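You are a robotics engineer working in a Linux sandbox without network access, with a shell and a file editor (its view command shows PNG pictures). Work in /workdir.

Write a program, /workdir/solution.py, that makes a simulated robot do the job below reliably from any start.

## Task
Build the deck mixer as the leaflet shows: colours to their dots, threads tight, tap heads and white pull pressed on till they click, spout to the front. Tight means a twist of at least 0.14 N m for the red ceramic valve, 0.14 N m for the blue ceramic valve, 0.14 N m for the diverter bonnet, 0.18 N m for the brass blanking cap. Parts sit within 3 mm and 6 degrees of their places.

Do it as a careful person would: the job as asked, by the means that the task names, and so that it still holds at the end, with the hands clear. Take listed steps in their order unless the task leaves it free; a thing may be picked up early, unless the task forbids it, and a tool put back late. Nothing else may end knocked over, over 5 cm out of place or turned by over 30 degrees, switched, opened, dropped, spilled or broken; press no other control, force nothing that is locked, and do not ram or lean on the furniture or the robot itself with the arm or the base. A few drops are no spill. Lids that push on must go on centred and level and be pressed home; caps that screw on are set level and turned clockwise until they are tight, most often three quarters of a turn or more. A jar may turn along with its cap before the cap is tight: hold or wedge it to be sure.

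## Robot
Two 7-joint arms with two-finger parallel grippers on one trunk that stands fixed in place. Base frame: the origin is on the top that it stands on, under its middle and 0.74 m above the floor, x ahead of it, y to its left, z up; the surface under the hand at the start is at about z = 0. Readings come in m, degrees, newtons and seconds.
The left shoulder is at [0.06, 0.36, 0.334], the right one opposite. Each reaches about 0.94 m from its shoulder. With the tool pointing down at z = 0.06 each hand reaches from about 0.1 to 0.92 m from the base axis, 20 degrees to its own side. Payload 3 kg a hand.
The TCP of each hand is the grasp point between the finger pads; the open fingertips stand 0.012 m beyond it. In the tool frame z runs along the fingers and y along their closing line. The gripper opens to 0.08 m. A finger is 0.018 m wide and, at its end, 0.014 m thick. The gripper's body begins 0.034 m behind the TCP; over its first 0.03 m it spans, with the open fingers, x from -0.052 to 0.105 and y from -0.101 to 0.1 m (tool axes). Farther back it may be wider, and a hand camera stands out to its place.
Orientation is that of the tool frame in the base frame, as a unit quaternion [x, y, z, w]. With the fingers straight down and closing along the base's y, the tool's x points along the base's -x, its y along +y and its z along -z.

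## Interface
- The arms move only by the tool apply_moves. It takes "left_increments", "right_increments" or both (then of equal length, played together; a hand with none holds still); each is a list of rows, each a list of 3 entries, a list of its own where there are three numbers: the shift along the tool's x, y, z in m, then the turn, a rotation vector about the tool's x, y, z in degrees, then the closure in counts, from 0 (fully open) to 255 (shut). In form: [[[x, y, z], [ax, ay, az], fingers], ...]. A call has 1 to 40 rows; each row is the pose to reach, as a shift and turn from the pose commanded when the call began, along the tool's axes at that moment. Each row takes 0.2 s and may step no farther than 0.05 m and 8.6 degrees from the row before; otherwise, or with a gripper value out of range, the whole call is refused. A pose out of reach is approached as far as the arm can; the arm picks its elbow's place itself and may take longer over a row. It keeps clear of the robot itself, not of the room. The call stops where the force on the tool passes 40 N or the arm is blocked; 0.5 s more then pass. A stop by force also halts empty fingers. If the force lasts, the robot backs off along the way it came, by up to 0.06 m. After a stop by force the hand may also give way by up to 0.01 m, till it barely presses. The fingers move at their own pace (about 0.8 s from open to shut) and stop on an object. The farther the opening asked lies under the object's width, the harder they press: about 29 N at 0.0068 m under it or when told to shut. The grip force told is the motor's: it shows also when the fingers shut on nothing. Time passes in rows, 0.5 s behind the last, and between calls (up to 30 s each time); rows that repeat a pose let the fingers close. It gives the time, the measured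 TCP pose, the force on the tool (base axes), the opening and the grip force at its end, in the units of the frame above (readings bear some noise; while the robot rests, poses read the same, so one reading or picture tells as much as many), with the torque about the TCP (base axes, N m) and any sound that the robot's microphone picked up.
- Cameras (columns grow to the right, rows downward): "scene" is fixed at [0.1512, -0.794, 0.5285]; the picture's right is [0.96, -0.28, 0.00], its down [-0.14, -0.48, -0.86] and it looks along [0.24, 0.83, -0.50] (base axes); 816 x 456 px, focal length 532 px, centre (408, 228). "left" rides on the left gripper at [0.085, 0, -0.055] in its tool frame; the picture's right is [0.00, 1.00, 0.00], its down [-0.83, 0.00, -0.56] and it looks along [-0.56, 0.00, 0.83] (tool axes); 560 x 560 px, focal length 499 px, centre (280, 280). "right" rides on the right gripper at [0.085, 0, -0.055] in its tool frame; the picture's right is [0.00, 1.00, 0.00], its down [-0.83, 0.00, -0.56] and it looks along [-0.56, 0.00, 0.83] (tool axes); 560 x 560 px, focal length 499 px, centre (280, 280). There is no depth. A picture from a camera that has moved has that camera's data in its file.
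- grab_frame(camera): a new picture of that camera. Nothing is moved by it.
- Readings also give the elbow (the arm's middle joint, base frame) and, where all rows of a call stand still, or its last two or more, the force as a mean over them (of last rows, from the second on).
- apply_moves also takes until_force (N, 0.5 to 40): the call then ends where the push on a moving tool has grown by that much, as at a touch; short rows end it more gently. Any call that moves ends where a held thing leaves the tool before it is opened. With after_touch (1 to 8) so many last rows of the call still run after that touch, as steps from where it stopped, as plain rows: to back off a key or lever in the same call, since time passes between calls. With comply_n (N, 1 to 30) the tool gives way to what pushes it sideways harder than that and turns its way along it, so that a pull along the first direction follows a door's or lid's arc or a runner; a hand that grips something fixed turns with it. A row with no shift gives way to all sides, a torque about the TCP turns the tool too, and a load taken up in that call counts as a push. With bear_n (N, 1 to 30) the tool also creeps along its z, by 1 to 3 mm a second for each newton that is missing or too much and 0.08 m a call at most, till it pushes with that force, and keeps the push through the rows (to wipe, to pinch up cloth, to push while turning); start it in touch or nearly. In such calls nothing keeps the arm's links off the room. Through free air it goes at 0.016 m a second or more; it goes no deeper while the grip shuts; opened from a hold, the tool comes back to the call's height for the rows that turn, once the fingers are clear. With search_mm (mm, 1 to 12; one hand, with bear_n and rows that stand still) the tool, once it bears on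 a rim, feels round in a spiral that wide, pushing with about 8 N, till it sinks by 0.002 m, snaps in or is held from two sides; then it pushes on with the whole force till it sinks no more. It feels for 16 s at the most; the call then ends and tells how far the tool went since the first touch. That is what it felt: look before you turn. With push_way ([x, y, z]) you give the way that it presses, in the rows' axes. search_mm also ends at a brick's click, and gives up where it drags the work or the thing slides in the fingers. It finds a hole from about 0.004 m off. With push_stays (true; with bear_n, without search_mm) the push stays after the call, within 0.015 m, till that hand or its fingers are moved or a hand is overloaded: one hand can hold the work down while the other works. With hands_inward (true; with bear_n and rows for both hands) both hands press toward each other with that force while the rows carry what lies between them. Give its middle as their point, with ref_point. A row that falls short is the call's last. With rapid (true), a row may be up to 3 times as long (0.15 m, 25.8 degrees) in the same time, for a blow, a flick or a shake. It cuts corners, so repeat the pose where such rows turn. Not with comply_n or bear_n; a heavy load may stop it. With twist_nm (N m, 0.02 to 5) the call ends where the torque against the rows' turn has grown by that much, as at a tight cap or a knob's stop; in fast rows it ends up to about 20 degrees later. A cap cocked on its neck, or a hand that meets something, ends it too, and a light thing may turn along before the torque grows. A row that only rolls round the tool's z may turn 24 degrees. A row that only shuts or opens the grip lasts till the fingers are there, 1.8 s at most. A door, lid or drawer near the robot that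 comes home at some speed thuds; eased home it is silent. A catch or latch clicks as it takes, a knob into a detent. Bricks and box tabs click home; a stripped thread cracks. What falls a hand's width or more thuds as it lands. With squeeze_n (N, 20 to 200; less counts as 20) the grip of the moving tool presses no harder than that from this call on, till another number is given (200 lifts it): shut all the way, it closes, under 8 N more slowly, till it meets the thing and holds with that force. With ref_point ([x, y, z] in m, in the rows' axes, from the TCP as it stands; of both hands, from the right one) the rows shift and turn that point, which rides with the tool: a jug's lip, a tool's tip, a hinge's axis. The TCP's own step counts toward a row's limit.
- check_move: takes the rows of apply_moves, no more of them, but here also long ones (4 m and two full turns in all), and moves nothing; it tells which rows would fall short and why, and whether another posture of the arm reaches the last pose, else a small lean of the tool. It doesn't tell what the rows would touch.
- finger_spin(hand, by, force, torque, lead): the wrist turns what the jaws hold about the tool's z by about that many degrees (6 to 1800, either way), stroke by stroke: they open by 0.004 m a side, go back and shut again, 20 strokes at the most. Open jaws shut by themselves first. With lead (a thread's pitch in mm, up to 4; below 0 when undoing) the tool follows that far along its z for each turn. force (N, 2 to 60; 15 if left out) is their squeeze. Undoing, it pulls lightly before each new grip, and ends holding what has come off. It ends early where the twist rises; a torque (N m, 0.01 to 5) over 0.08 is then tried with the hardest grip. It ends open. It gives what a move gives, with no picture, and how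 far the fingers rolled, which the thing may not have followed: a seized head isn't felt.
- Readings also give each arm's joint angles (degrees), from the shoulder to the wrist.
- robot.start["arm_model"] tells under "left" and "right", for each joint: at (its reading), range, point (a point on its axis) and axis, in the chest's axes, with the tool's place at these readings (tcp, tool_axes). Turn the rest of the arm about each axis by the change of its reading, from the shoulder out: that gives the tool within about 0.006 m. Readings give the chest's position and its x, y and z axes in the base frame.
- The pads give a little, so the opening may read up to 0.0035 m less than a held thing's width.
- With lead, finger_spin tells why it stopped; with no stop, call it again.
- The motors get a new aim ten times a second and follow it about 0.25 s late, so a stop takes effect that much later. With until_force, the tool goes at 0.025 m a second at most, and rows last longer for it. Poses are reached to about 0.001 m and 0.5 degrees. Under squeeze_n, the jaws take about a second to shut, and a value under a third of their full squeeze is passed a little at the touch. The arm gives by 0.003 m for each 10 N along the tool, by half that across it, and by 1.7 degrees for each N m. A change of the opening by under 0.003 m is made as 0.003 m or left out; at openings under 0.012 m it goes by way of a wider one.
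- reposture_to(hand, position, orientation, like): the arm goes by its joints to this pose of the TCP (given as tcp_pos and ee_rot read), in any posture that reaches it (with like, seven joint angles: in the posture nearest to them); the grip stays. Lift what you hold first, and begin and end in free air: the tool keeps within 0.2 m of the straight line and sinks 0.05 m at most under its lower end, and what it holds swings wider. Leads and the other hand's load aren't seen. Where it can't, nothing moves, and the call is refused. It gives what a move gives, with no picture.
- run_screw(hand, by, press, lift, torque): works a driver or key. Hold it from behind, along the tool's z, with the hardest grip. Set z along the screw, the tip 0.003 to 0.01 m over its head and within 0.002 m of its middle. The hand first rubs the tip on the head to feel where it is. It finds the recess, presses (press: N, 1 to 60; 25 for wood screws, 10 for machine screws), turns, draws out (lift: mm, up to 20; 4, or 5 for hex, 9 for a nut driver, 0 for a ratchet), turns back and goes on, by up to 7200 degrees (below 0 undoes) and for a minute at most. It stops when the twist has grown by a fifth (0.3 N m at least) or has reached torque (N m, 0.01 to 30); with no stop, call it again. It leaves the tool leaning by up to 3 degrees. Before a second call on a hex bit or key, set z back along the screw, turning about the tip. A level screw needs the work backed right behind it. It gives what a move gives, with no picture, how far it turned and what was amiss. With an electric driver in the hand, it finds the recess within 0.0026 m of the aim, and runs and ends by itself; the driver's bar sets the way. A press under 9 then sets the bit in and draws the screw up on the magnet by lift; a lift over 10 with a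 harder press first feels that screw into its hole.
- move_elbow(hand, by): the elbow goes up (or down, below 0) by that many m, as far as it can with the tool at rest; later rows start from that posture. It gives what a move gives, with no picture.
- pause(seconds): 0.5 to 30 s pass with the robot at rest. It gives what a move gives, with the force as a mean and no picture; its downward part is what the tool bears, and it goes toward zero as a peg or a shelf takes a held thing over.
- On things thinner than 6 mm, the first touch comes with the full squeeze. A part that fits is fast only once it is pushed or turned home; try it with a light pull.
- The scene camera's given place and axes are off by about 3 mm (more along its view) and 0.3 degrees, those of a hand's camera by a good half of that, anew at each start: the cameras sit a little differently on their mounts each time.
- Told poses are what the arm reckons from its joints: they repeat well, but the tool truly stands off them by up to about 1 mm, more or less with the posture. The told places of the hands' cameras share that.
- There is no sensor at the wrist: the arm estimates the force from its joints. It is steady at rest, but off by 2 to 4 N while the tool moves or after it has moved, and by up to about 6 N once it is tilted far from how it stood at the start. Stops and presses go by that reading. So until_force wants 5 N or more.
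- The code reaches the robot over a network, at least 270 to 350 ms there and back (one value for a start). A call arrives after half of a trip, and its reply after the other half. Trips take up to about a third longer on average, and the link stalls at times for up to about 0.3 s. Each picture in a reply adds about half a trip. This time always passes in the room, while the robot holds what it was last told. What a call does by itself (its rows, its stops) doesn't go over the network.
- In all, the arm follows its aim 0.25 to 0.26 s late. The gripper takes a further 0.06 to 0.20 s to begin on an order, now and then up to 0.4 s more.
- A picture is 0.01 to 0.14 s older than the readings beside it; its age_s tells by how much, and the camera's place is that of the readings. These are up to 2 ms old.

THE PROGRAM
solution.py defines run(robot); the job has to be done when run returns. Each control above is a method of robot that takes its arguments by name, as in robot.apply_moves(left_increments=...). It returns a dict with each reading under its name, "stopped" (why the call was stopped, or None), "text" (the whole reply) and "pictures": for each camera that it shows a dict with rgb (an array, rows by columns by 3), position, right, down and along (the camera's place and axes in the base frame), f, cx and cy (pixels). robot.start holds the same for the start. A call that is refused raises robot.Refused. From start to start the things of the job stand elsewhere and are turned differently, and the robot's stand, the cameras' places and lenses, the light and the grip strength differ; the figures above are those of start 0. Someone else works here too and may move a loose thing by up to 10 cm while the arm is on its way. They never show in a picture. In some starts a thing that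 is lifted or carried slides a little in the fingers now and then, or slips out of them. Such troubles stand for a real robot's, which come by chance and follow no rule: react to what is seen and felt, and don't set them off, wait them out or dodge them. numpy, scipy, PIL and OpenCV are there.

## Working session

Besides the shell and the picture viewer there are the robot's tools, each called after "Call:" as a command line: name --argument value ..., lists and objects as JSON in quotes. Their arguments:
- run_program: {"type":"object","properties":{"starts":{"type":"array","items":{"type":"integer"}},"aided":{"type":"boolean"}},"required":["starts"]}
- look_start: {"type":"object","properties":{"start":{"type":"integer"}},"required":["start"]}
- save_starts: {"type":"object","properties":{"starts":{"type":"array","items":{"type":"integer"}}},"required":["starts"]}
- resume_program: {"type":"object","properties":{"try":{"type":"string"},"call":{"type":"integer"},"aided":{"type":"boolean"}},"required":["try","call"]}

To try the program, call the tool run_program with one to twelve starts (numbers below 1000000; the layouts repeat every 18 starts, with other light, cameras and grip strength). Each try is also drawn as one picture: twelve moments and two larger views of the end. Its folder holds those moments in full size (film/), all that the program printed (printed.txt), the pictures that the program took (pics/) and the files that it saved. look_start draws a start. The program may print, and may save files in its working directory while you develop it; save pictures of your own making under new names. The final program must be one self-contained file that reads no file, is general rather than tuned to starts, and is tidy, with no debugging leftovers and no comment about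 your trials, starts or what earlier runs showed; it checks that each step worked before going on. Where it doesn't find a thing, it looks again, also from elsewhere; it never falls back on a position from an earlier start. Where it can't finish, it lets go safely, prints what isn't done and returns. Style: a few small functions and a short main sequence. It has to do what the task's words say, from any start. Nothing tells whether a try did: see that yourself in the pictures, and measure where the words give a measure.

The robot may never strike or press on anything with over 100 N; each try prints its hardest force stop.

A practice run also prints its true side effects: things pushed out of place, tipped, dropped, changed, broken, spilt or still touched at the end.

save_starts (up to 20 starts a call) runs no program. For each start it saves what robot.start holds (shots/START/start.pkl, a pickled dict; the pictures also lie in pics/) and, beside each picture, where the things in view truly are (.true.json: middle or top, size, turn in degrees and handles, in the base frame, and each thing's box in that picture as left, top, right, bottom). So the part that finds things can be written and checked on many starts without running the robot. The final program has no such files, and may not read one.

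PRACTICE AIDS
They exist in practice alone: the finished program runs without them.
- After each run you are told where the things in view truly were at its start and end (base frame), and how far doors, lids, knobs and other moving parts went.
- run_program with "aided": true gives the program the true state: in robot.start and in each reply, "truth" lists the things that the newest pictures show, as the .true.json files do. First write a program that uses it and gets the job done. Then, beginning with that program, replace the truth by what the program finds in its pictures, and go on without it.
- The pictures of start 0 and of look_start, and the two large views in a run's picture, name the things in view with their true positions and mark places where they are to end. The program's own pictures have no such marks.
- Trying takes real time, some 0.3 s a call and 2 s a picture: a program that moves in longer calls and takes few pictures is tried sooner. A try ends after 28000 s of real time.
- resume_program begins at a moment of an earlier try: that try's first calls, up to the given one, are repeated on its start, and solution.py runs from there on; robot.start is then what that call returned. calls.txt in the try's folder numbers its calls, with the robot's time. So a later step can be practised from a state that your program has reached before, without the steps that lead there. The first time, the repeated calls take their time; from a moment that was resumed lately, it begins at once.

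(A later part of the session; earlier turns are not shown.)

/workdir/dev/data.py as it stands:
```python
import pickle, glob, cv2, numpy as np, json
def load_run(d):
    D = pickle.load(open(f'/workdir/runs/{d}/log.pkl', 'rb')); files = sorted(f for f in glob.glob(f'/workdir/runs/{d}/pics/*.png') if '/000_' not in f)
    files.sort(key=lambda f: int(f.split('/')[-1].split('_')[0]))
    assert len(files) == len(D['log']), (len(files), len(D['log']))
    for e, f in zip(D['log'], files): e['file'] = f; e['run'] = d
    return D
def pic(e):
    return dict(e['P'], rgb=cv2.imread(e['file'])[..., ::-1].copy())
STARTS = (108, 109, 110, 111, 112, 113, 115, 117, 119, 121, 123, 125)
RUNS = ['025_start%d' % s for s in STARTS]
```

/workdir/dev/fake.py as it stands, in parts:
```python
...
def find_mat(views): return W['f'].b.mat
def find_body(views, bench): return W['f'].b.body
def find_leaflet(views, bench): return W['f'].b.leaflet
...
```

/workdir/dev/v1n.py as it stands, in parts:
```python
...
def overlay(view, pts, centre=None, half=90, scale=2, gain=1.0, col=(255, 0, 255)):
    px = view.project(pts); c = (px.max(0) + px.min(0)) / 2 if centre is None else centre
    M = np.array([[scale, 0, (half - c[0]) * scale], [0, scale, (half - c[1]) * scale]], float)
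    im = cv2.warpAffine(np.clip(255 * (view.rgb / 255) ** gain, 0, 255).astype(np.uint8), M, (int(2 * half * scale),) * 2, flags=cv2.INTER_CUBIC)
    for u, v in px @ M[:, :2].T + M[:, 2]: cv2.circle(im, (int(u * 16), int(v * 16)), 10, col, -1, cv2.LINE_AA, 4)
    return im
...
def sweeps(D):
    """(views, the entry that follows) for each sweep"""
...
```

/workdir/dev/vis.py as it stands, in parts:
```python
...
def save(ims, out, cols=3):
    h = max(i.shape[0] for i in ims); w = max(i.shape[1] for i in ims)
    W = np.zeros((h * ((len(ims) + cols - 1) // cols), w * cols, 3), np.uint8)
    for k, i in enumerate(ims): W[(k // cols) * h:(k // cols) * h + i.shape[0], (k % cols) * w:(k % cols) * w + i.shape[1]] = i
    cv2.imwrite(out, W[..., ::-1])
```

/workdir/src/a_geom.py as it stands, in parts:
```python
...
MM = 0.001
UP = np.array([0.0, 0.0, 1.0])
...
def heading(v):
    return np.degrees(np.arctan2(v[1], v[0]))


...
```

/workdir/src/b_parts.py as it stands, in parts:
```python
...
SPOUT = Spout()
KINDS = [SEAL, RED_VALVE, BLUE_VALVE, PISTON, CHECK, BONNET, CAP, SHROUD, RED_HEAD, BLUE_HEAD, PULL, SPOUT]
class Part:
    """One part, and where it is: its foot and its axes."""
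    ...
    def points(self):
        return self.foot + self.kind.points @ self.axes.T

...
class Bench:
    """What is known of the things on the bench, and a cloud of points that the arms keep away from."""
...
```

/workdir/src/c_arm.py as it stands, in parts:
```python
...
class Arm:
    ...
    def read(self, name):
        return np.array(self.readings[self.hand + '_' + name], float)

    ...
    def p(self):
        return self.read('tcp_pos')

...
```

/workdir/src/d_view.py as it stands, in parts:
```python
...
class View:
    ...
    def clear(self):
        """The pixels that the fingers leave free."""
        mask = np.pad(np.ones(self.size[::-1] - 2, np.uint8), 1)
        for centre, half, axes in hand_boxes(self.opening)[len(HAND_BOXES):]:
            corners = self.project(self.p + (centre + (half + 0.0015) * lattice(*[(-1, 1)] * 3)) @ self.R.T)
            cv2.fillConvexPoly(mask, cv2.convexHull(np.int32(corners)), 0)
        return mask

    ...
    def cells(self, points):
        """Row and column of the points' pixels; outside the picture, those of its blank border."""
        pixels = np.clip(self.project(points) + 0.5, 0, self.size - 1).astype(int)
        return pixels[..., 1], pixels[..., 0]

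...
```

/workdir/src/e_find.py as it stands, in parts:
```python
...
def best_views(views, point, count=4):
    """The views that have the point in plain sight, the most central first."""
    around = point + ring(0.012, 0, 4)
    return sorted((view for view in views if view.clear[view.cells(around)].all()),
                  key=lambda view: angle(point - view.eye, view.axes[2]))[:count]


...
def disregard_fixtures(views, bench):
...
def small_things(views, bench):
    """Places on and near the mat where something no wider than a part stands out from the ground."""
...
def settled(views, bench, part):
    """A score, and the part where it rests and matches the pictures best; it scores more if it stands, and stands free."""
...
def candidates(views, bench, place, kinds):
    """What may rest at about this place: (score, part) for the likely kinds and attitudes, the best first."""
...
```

```bash
cd /workdir; cat > dev/s1.py <<'E'
exec(open('/workdir/dev/v1n.py').read())
D = load_run('029_start132')
i, views = next(sweeps(D))
b = Bench(); b.mat = find_mat(views); b.body = find_body(views, b); b.leaflet = find_leaflet(views, b)
disregard_fixtures(views, b)
for place in small_things(views, b):
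    c = candidates(views, b, place, KINDS)
    print(place / MM, [(int(s), p.kind.name[:14], int(p.tilt)) for s, p in c[:4]])
ims = []
sp = Part(SPOUT, [0.39, -0.25, 0.006], SPOUT.LEAN)
print(settled(best_views(views, sp.foot + UP * 0.015), b, sp))
for v in best_views(views, sp.foot + UP * 0.015): ims.append(overlay(v, sp.points[::5], half=140))
for v in best_views(views, np.array([0.595, -0.21, 0.015])): ims.append(overlay(v, np.array([[0.595, -0.21, 0.0]]), half=140))
vis.save(ims, '/tmp/a.png', 4)
E
python3 dev/s1.py
```

```text
[280. 340.   0.] [(5373, 'red tap head', 0)]
[ 410. -122.    0.] [(4327, 'brass blanking', 0), (3873, 'brass blanking', 179), (3040, 'brass blanking', 90)]
[462. 326.   0.] [(3346, 'diverter bonne', 0)]
[182. 364.   0.] [(3426, 'blue ceramic v', 87), (3409, 'blue ceramic v', 89), (2720, 'red ceramic va', 89), (2713, 'red ceramic va', 89)]
[ 204. -194.    0.] [(2255, 'red ceramic va', 0), (1586, 'blue ceramic v', 0)]
[ 204. -266.    0.] [(5759, 'blue tap head', 0)]
[366. 360.   0.] [(2163, 'white diverter', 0), (1972, 'white diverter', 179), (1865, 'white diverter', 89)]
[ 206. -130.    0.] [(1768, 'black seat sea', 0)]
[ 386. -248.    0.] [(7989, 'swivel spout', 3)]
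[ 292. -144.    0.] [(6494, 'chrome shroud', 0)]
[126. 236.   0.] [(1671, 'black seat sea', 0), (812, 'black seat sea', 72), (779, 'black seat sea', 104)]
[ 266. -148.    0.] [(6572, 'chrome shroud', 0)]
[202. 268.   0.] [(6837, 'chrome shroud', 0)]
[326. 224.   0.] [(912, 'diverter pisto', 0)]
[382.  92.   0.] [(1092, 'green check va', 0)]
[10. 48.  0.] [(1550, 'chrome shroud', 0), (1316, 'red tap head', 0), (1132, 'red tap head', 179), (1098, 'blue tap head', 179)]
[ 284. -296.    0.] []
[ 72. 450.   0.] [(3285, 'blue tap head', 0), (2190, 'blue tap head', 98), (1431, 'blue tap head', 128)]
[248. 192.   0.] [(697, 'blue ceramic v', 43), (660, 'blue tap head', 83), (588, 'red ceramic va', 78), (574, 'blue tap head', 85)]
[  4. -46.   0.] [(1416, 'chrome shroud', 0), (1396, 'red tap head', 0), (1074, 'red tap head', 92), (996, 'blue tap head', 0)]
[164. -88.   0.] []
[166.   0.   0.] []
[ 348. -296.    0.] []
[ 166. -144.    0.] []
[ 286. -244.    0.] [(2287, 'swivel spout', 3)]
[ 288. -206.    0.] []
[ 164. -176.    0.] []
[164. 194.   0.] []
[166. 158.   0.] []
[164.  94.   0.] []
[430. 394.   0.] []
[570. 226.   0.] [(5345, 'swivel spout', 3)]
[212. 140.   0.] [(850, 'blue ceramic v', 115), (803, 'red ceramic va', 115), (772, 'brass blanking', 89), (717, 'brass blanking', 120)]
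[  70. -268.    0.] [(2961, 'blue tap head', 0), (2328, 'blue tap head', 85), (2223, 'blue tap head', 90), (1672, 'blue ceramic v', 0)]
[320.  54.   0.] [(1523, 'blue ceramic v', 113), (1520, 'blue ceramic v', 113), (1442, 'red ceramic va', 109), (1431, 'red ceramic va', 113)]
[102. -46.   0.] []
[212.  22.   0.] [(1420, 'brass blanking', 0), (1199, 'brass blanking', 86), (1182, 'brass blanking', 74), (1167, 'blue ceramic v', 113)]
[-14. 170.   0.] []
[430.  -6.   0.] []
[396. 404.   0.] []
[430. -38.   0.] []
[ 596. -210.    0.] [(9120, 'swivel spout', 3)]
[212. 402.   0.] []
[430. 240.   0.] []
(np.float64(8065.103690734427), <__main__.Part object at 0x7f413698bfb0>)
```

View /tmp/a.png

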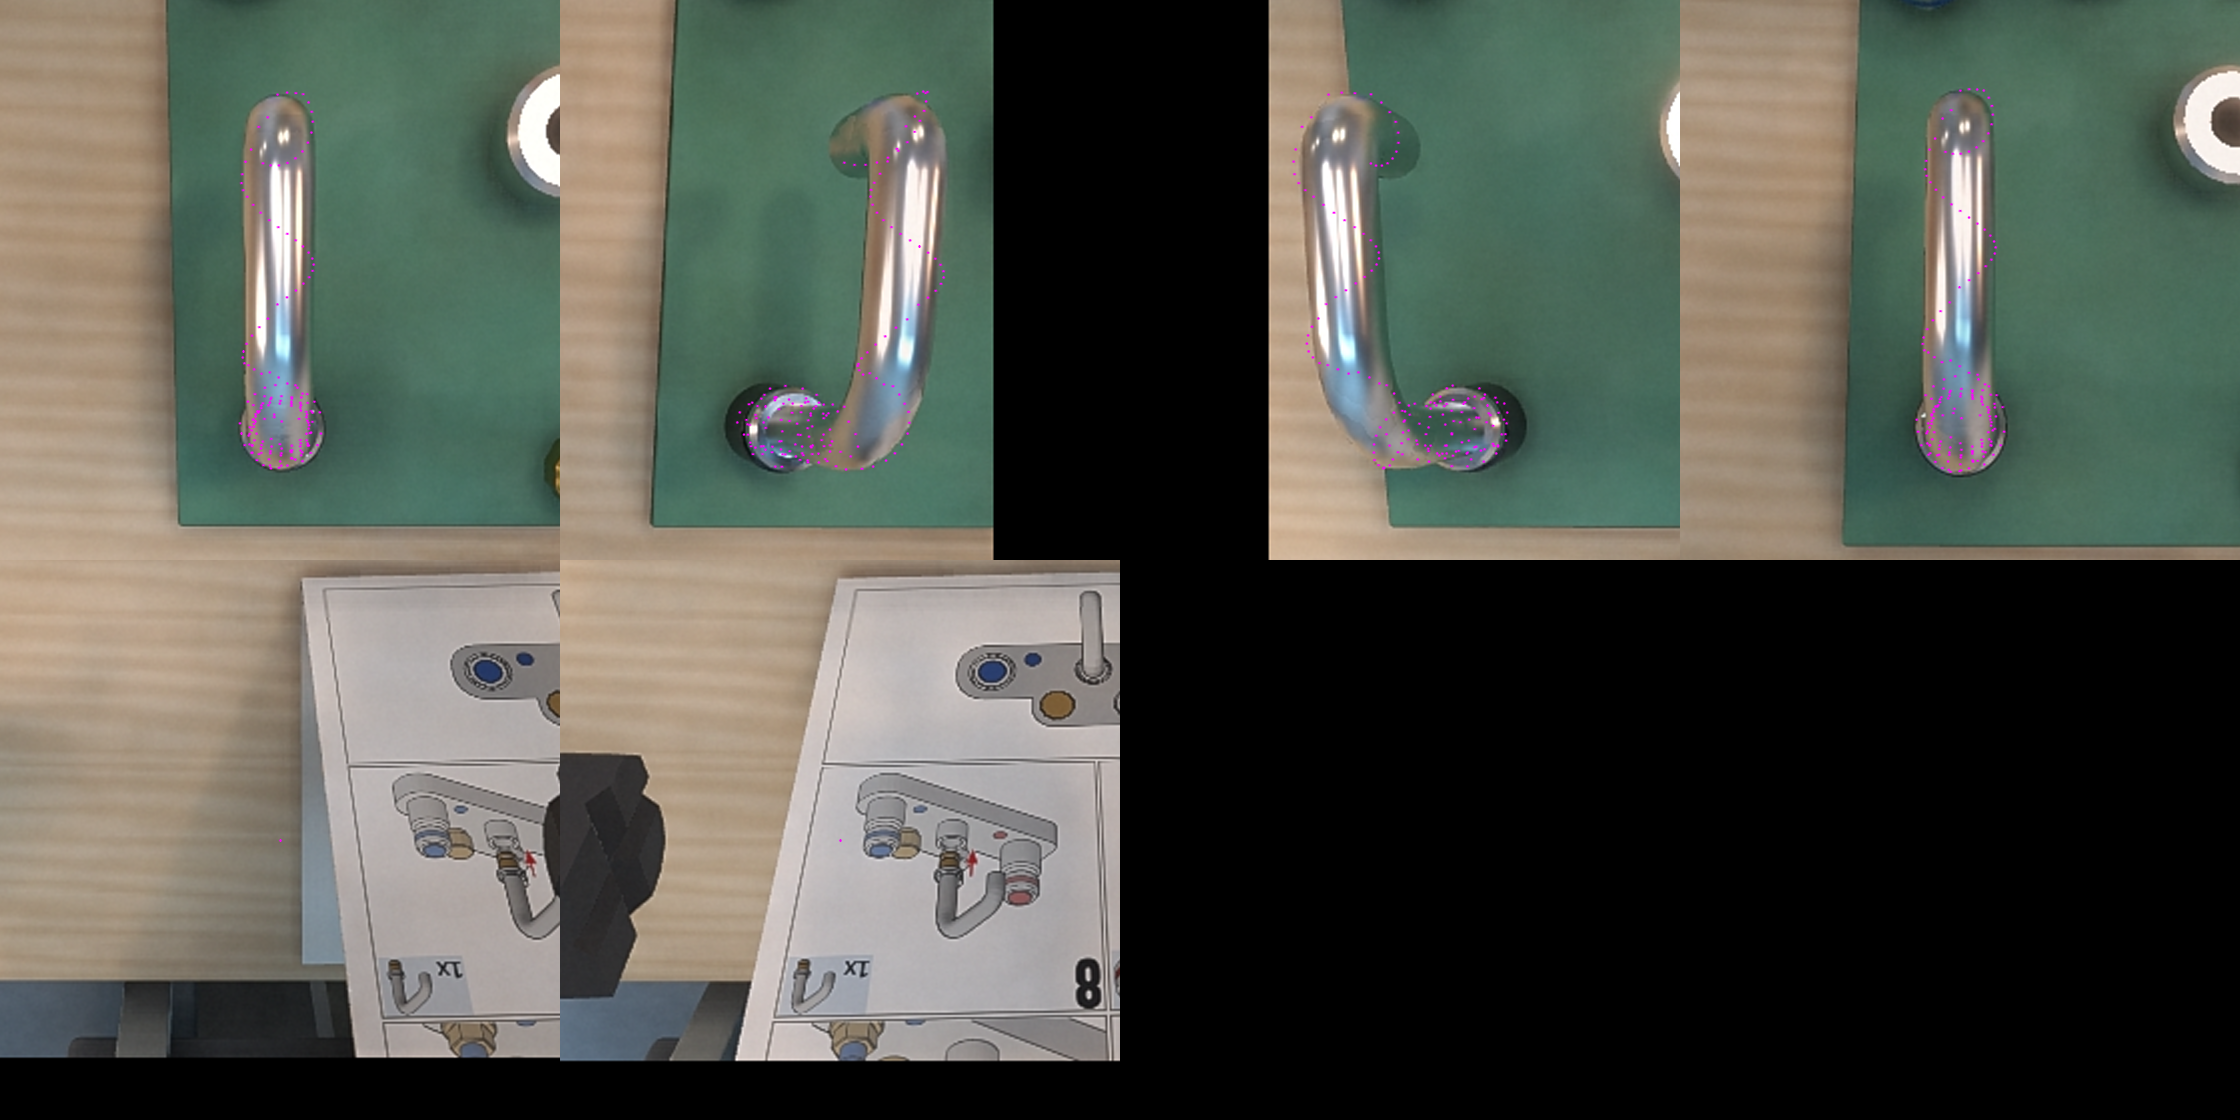

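```bash
cd /workdir; ls runs | tail -8; grep -hE "left the tool|not in the fingers" runs/02[4-9]*/trace.txt | cut -c1-220 | head -40; for d in runs/02[4-9]*; do n=$(grep -cE "left the tool" $d/trace.txt); [ "$n" != 0 ] && echo $d $(grep -B40 -E "left the tool" $d/trace.txt | grep -E "^ *take <" | tail -1 | cut -c1-50); done
```

```text
029_start136
029_start137
029_start138
029_start139
029_start140
029_start141
030_start132
031_start132
          t620 l apply {'twist_nm': 0.3} [ 285.4 -141.7   68. ] yaw -2.8 F [-3.4  0.8  0.8] Tz -0.15 w 0.0 g 25.5 stopped in row 6 (left hand): the held thing left the tool; the commanded pose is now the measured one 
    !! screw TROUBLE stopped in row 6 (left hand): the held thing left the tool; the commanded pose is now the measured one
  !! drive_home TROUBLE stopped in row 6 (left hand): the held thing left the tool; the commanded pose is now the measured one
            t692 l apply {} [381.8 102.3 101.8] yaw -74.9 F [-1.3 -0.3 -0.4] Tz 0.03 w 0.0 g 18.8 stopped in row 5 (left hand): the held thing left the tool; the commanded pose is now the measured one 
      !! take TROUBLE stopped in row 5 (left hand): the held thing left the tool; the commanded pose is now the measured one
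    !! fetch TROUBLE stopped in row 5 (left hand): the held thing left the tool; the commanded pose is now the measured one
  !! place TROUBLE stopped in row 5 (left hand): the held thing left the tool; the commanded pose is now the measured one
            t1438 l apply {} [345.3 104.3  98.9] yaw -0.0 F [-1.1  1.  -2.8] Tz -0.18 w 0.0341 g 0.1 stopped in row 5 (left hand): the held thing left the tool; the commanded pose is now the measured one 
      !! take TROUBLE stopped in row 5 (left hand): the held thing left the tool; the commanded pose is now the measured one
    !! fetch TROUBLE stopped in row 5 (left hand): the held thing left the tool; the commanded pose is now the measured one
  !! place TROUBLE stopped in row 5 (left hand): the held thing left the tool; the commanded pose is now the measured one
            t1751 r apply {} [ 413.3 -522.3   93.5] yaw -45.0 F [-0.5 -0.2  0.2] Tz -0.08 w 0.0298 g 0.1 stopped in row 5 (right hand): the held thing left the tool; the commanded pose is now the measured one 
      !! take TROUBLE stopped in row 5 (right hand): the held thing left the tool; the commanded pose is now the measured one
    !! fetch TROUBLE stopped in row 5 (right hand): the held thing left the tool; the commanded pose is now the measured one
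  !! place TROUBLE stopped in row 5 (right hand): the held thing left the tool; the commanded pose is now the measured one
            t1296 l repos {} [418.6  87.1 108.9] yaw -6.7 F [-1.7  0.2  2.1] Tz -0.02 w 0.0 g 25.2 stopped (left hand): the held thing left the tool; the commanded pose is now the measured one stops so far: 1, the hardes
      !! reach TROUBLE stopped (left hand): the held thing left the tool; the commanded pose is now the measured one
    !! insert TROUBLE stopped (left hand): the held thing left the tool; the commanded pose is now the measured one
  !! place TROUBLE stopped (left hand): the held thing left the tool; the commanded pose is now the measured one
            t2102 l apply {} [ 253.2 -364.6   64.3] yaw 165.1 F [-0.7  1.2 -0.3] Tz -0.13 w 0.0141 g 0.0 stopped in row 5 (left hand): the held thing left the tool; the commanded pose is now the measured one stops so far
      !! take TROUBLE stopped in row 5 (left hand): the held thing left the tool; the commanded pose is now the measured one
    !! fetch TROUBLE stopped in row 5 (left hand): the held thing left the tool; the commanded pose is now the measured one
  !! place TROUBLE stopped in row 5 (left hand): the held thing left the tool; the commanded pose is now the measured one
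            t1233 r repos {} [288.   22.3 139.8] yaw 9.2 F [-0.5 -0.3 -0.9] Tz -0.05 w 0.0 g 17.4 stopped (right hand): the held thing left the tool; the commanded pose is now the measured one 
      !! reach TROUBLE stopped (right hand): the held thing left the tool; the commanded pose is now the measured one
    !! insert TROUBLE stopped (right hand): the held thing left the tool; the commanded pose is now the measured one
  !! place TROUBLE stopped (right hand): the held thing left the tool; the commanded pose is now the measured one
              t1802 r repos {} [ 370.5 -559.2  192.9] yaw -57.5 F [ 0.3 -0.3 -0.9] Tz 0.11 w 0.0267 g 0.1 stopped (right hand): the held thing left the tool; the commanded pose is now the measured one heard: thud
        !! reach TROUBLE stopped (right hand): the held thing left the tool; the commanded pose is now the measured one
      !! put_down TROUBLE stopped (right hand): the held thing left the tool; the commanded pose is now the measured one
    !! fetch TROUBLE stopped (right hand): the held thing left the tool; the commanded pose is now the measured one
  !! place TROUBLE stopped (right hand): the held thing left the tool; the commanded pose is now the measured one
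runs/024_start26
runs/024_start44
runs/024_start62
runs/024_start8
runs/024_start80
runs/024_start98
runs/025_start108
runs/025_start109
runs/025_start110
runs/025_start111
runs/025_start112
runs/025_start113
runs/025_start115
runs/025_start117
runs/025_start119
runs/025_start121
runs/025_start123
runs/025_start125
runs/026_start109
runs/028_start126
runs/028_start127 take <blue ceramic valve foot [376.6 106.
runs/028_start128 take <chrome shroud foot [ 413.4 -522.8 0
runs/029_start133 take <blue tap head foot [ 256.7 -365.5 6
runs/029_start136 take <chrome shroud foot [172.5 128.7 0. ]
runs/029_start139 take <blue tap head foot [ 254.5 -515.8 6grep: runs/024_start26/trace.txt: No such file or directory
grep: runs/024_start26/trace.txt: No such file or directory
grep: runs/024_start44/trace.txt: No such file or directory
grep: runs/024_start44/trace.txt: No such file or directory
grep: runs/024_start62/trace.txt: No such file or directory
grep: runs/024_start62/trace.txt: No such file or directory
grep: runs/024_start8/trace.txt: No such file or directory
grep: runs/024_start8/trace.txt: No such file or directory
grep: runs/024_start80/trace.txt: No such file or directory
grep: runs/024_start80/trace.txt: No such file or directory
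grep: runs/024_start98/trace.txt: No such file or directory
grep: runs/024_start98/trace.txt: No such file or directory
grep: runs/025_start108/trace.txt: No such file or directory
grep: runs/025_start108/trace.txt: No such file or directory
grep: runs/025_start109/trace.txt: No such file or directory
grep: runs/025_start109/trace.txt: No such file or directory
grep: runs/025_start110/trace.txt: No such file or directory
grep: runs/025_start110/trace.txt: No such file or directory
grep: runs/025_start111/trace.txt: No such file or directory
grep: runs/025_start111/trace.txt: No such file or directory
grep: runs/025_start112/trace.txt: No such file or directory
grep: runs/025_start112/trace.txt: No such file or directory
grep: runs/025_start113/trace.txt: No such file or directory
grep: runs/025_start113/trace.txt: No such file or directory
grep: runs/025_start115/trace.txt: No such file or directory
grep: runs/025_start115/trace.txt: No such file or directory
grep: runs/025_start117/trace.txt: No such file or directory
grep: runs/025_start117/trace.txt: No such file or directory
grep: runs/025_start119/trace.txt: No such file or directory
grep: runs/025_start119/trace.txt: No such file or directory
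grep: runs/025_start121/trace.txt: No such file or directory
grep: runs/025_start121/trace.txt: No such file or directory
grep: runs/025_start123/trace.txt: No such file or directory
grep: runs/025_start123/trace.txt: No such file or directory
grep: runs/025_start125/trace.txt: No such file or directory
grep: runs/025_start125/trace.txt: No such file or directory
grep: runs/026_start109/trace.txt: No such file or directory
grep: runs/026_start109/trace.txt: No such file or directory
```

```bash
cd /workdir; cat > dev/s1.py <<'E'
exec(open('/workdir/dev/v1n.py').read())
ims = []
for r in ['028_start126', '028_start127', '028_start128', '029_start141', '025_start125', '029_start140']:
    D = load_run(r); i, views = next(sweeps(D)); mat = find_mat(views)
    G = np.stack(np.meshgrid(np.arange(-0.55, 0.5, 0.002), np.arange(-0.75, 0.75, 0.002), 0, indexing='ij'), -1)[:, :, 0]
    W = mat[0] + G @ mat[1].T
    acc, cnt = 0, 0
    for v in views:
        c = v.cells(W); m = v.clear[c][..., None]; acc = acc + v.rgb[c] * np.float32(m); cnt = cnt + m
    im = np.uint8(acc / np.maximum(cnt, 1))
    cv2.rectangle(im, (int((0.75 - 0.6) / 0.002), int((0.55 - 0.435) / 0.002)), (int((0.75 + 0.6) / 0.002), int((0.55 + 0.365) / 0.002)), (255, 0, 255), 1)
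    ims.append(im); print(r, mat[0], heading(mat[1][:, 0]))
vis.save(ims, '/tmp/a.png', 3)
E
python3 dev/s1.py
```

```text
028_start126 [ 0.34 -0.04  0.  ] -0.5242203412728018
028_start127 [ 0.35 -0.08  0.  ] 0.5021535261658648
028_start128 [ 0.34 -0.09  0.  ] 0.8595763179121385
029_start141 [ 0.33 -0.1   0.  ] 0.3311364691429363Traceback (most recent call last):
  File "/workdir/dev/s1.py", line 4, in <module>
    D = load_run(r); i, views = next(sweeps(D)); mat = find_mat(views)
                                ~~~~^^^^^^^^^^^
StopIteration
```

View /tmp/a.png

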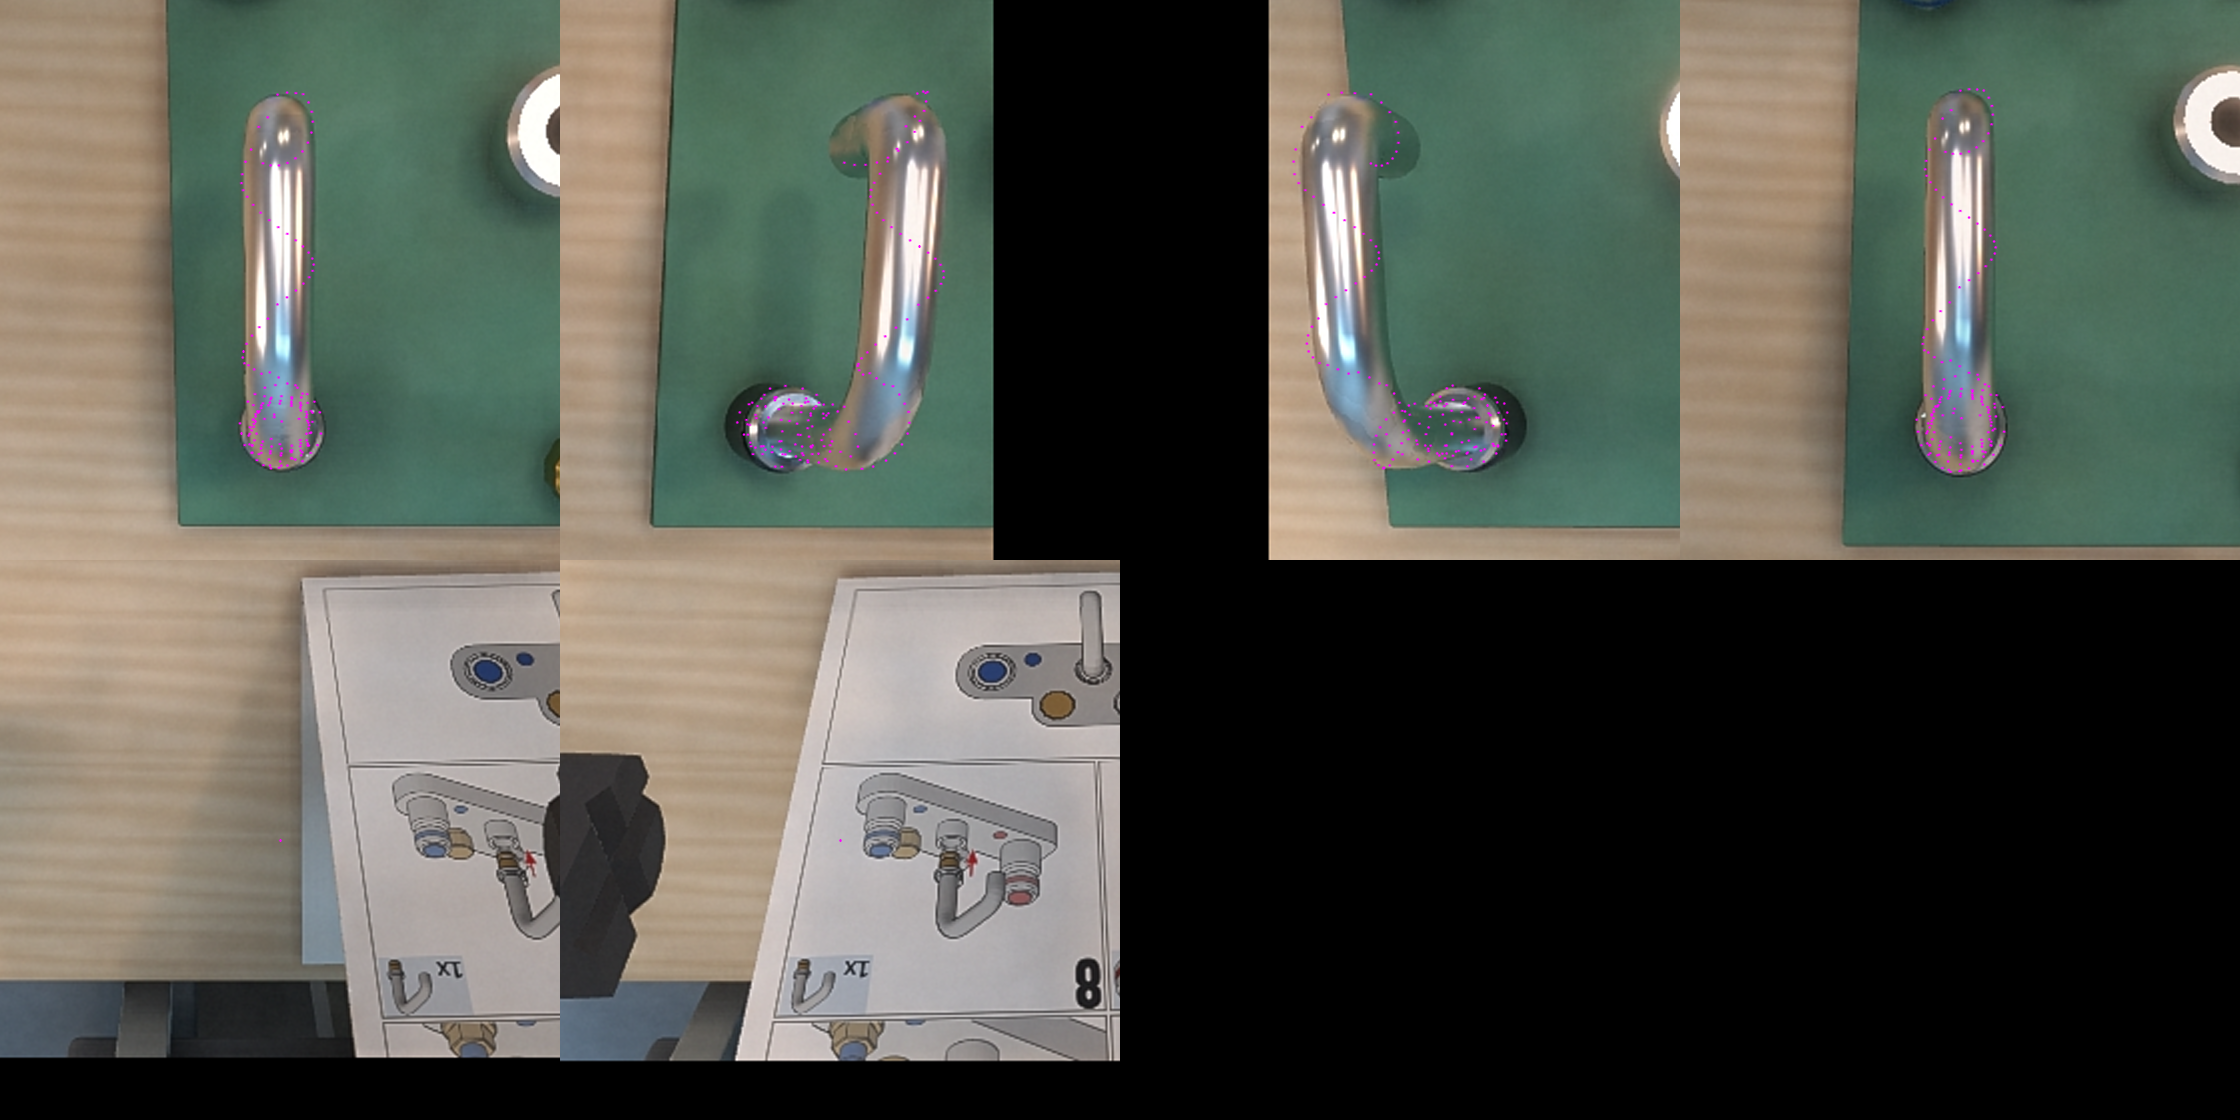

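```bash
cd /workdir; sed -i "s/'025_start125'/'029_start139'/" dev/s1.py; python3 dev/s1.py
```

```text
028_start126 [ 0.34 -0.04  0.  ] -0.5242203412728018
028_start127 [ 0.35 -0.08  0.  ] 0.5021535261658648
028_start128 [ 0.34 -0.09  0.  ] 0.8595763179121385
029_start141 [ 0.33 -0.1   0.  ] 0.3311364691429363
029_start139 [ 0.34 -0.19  0.  ] 0.007129195811023715
029_start140 [0.35 0.1  0.  ] -0.09955844107397746
```

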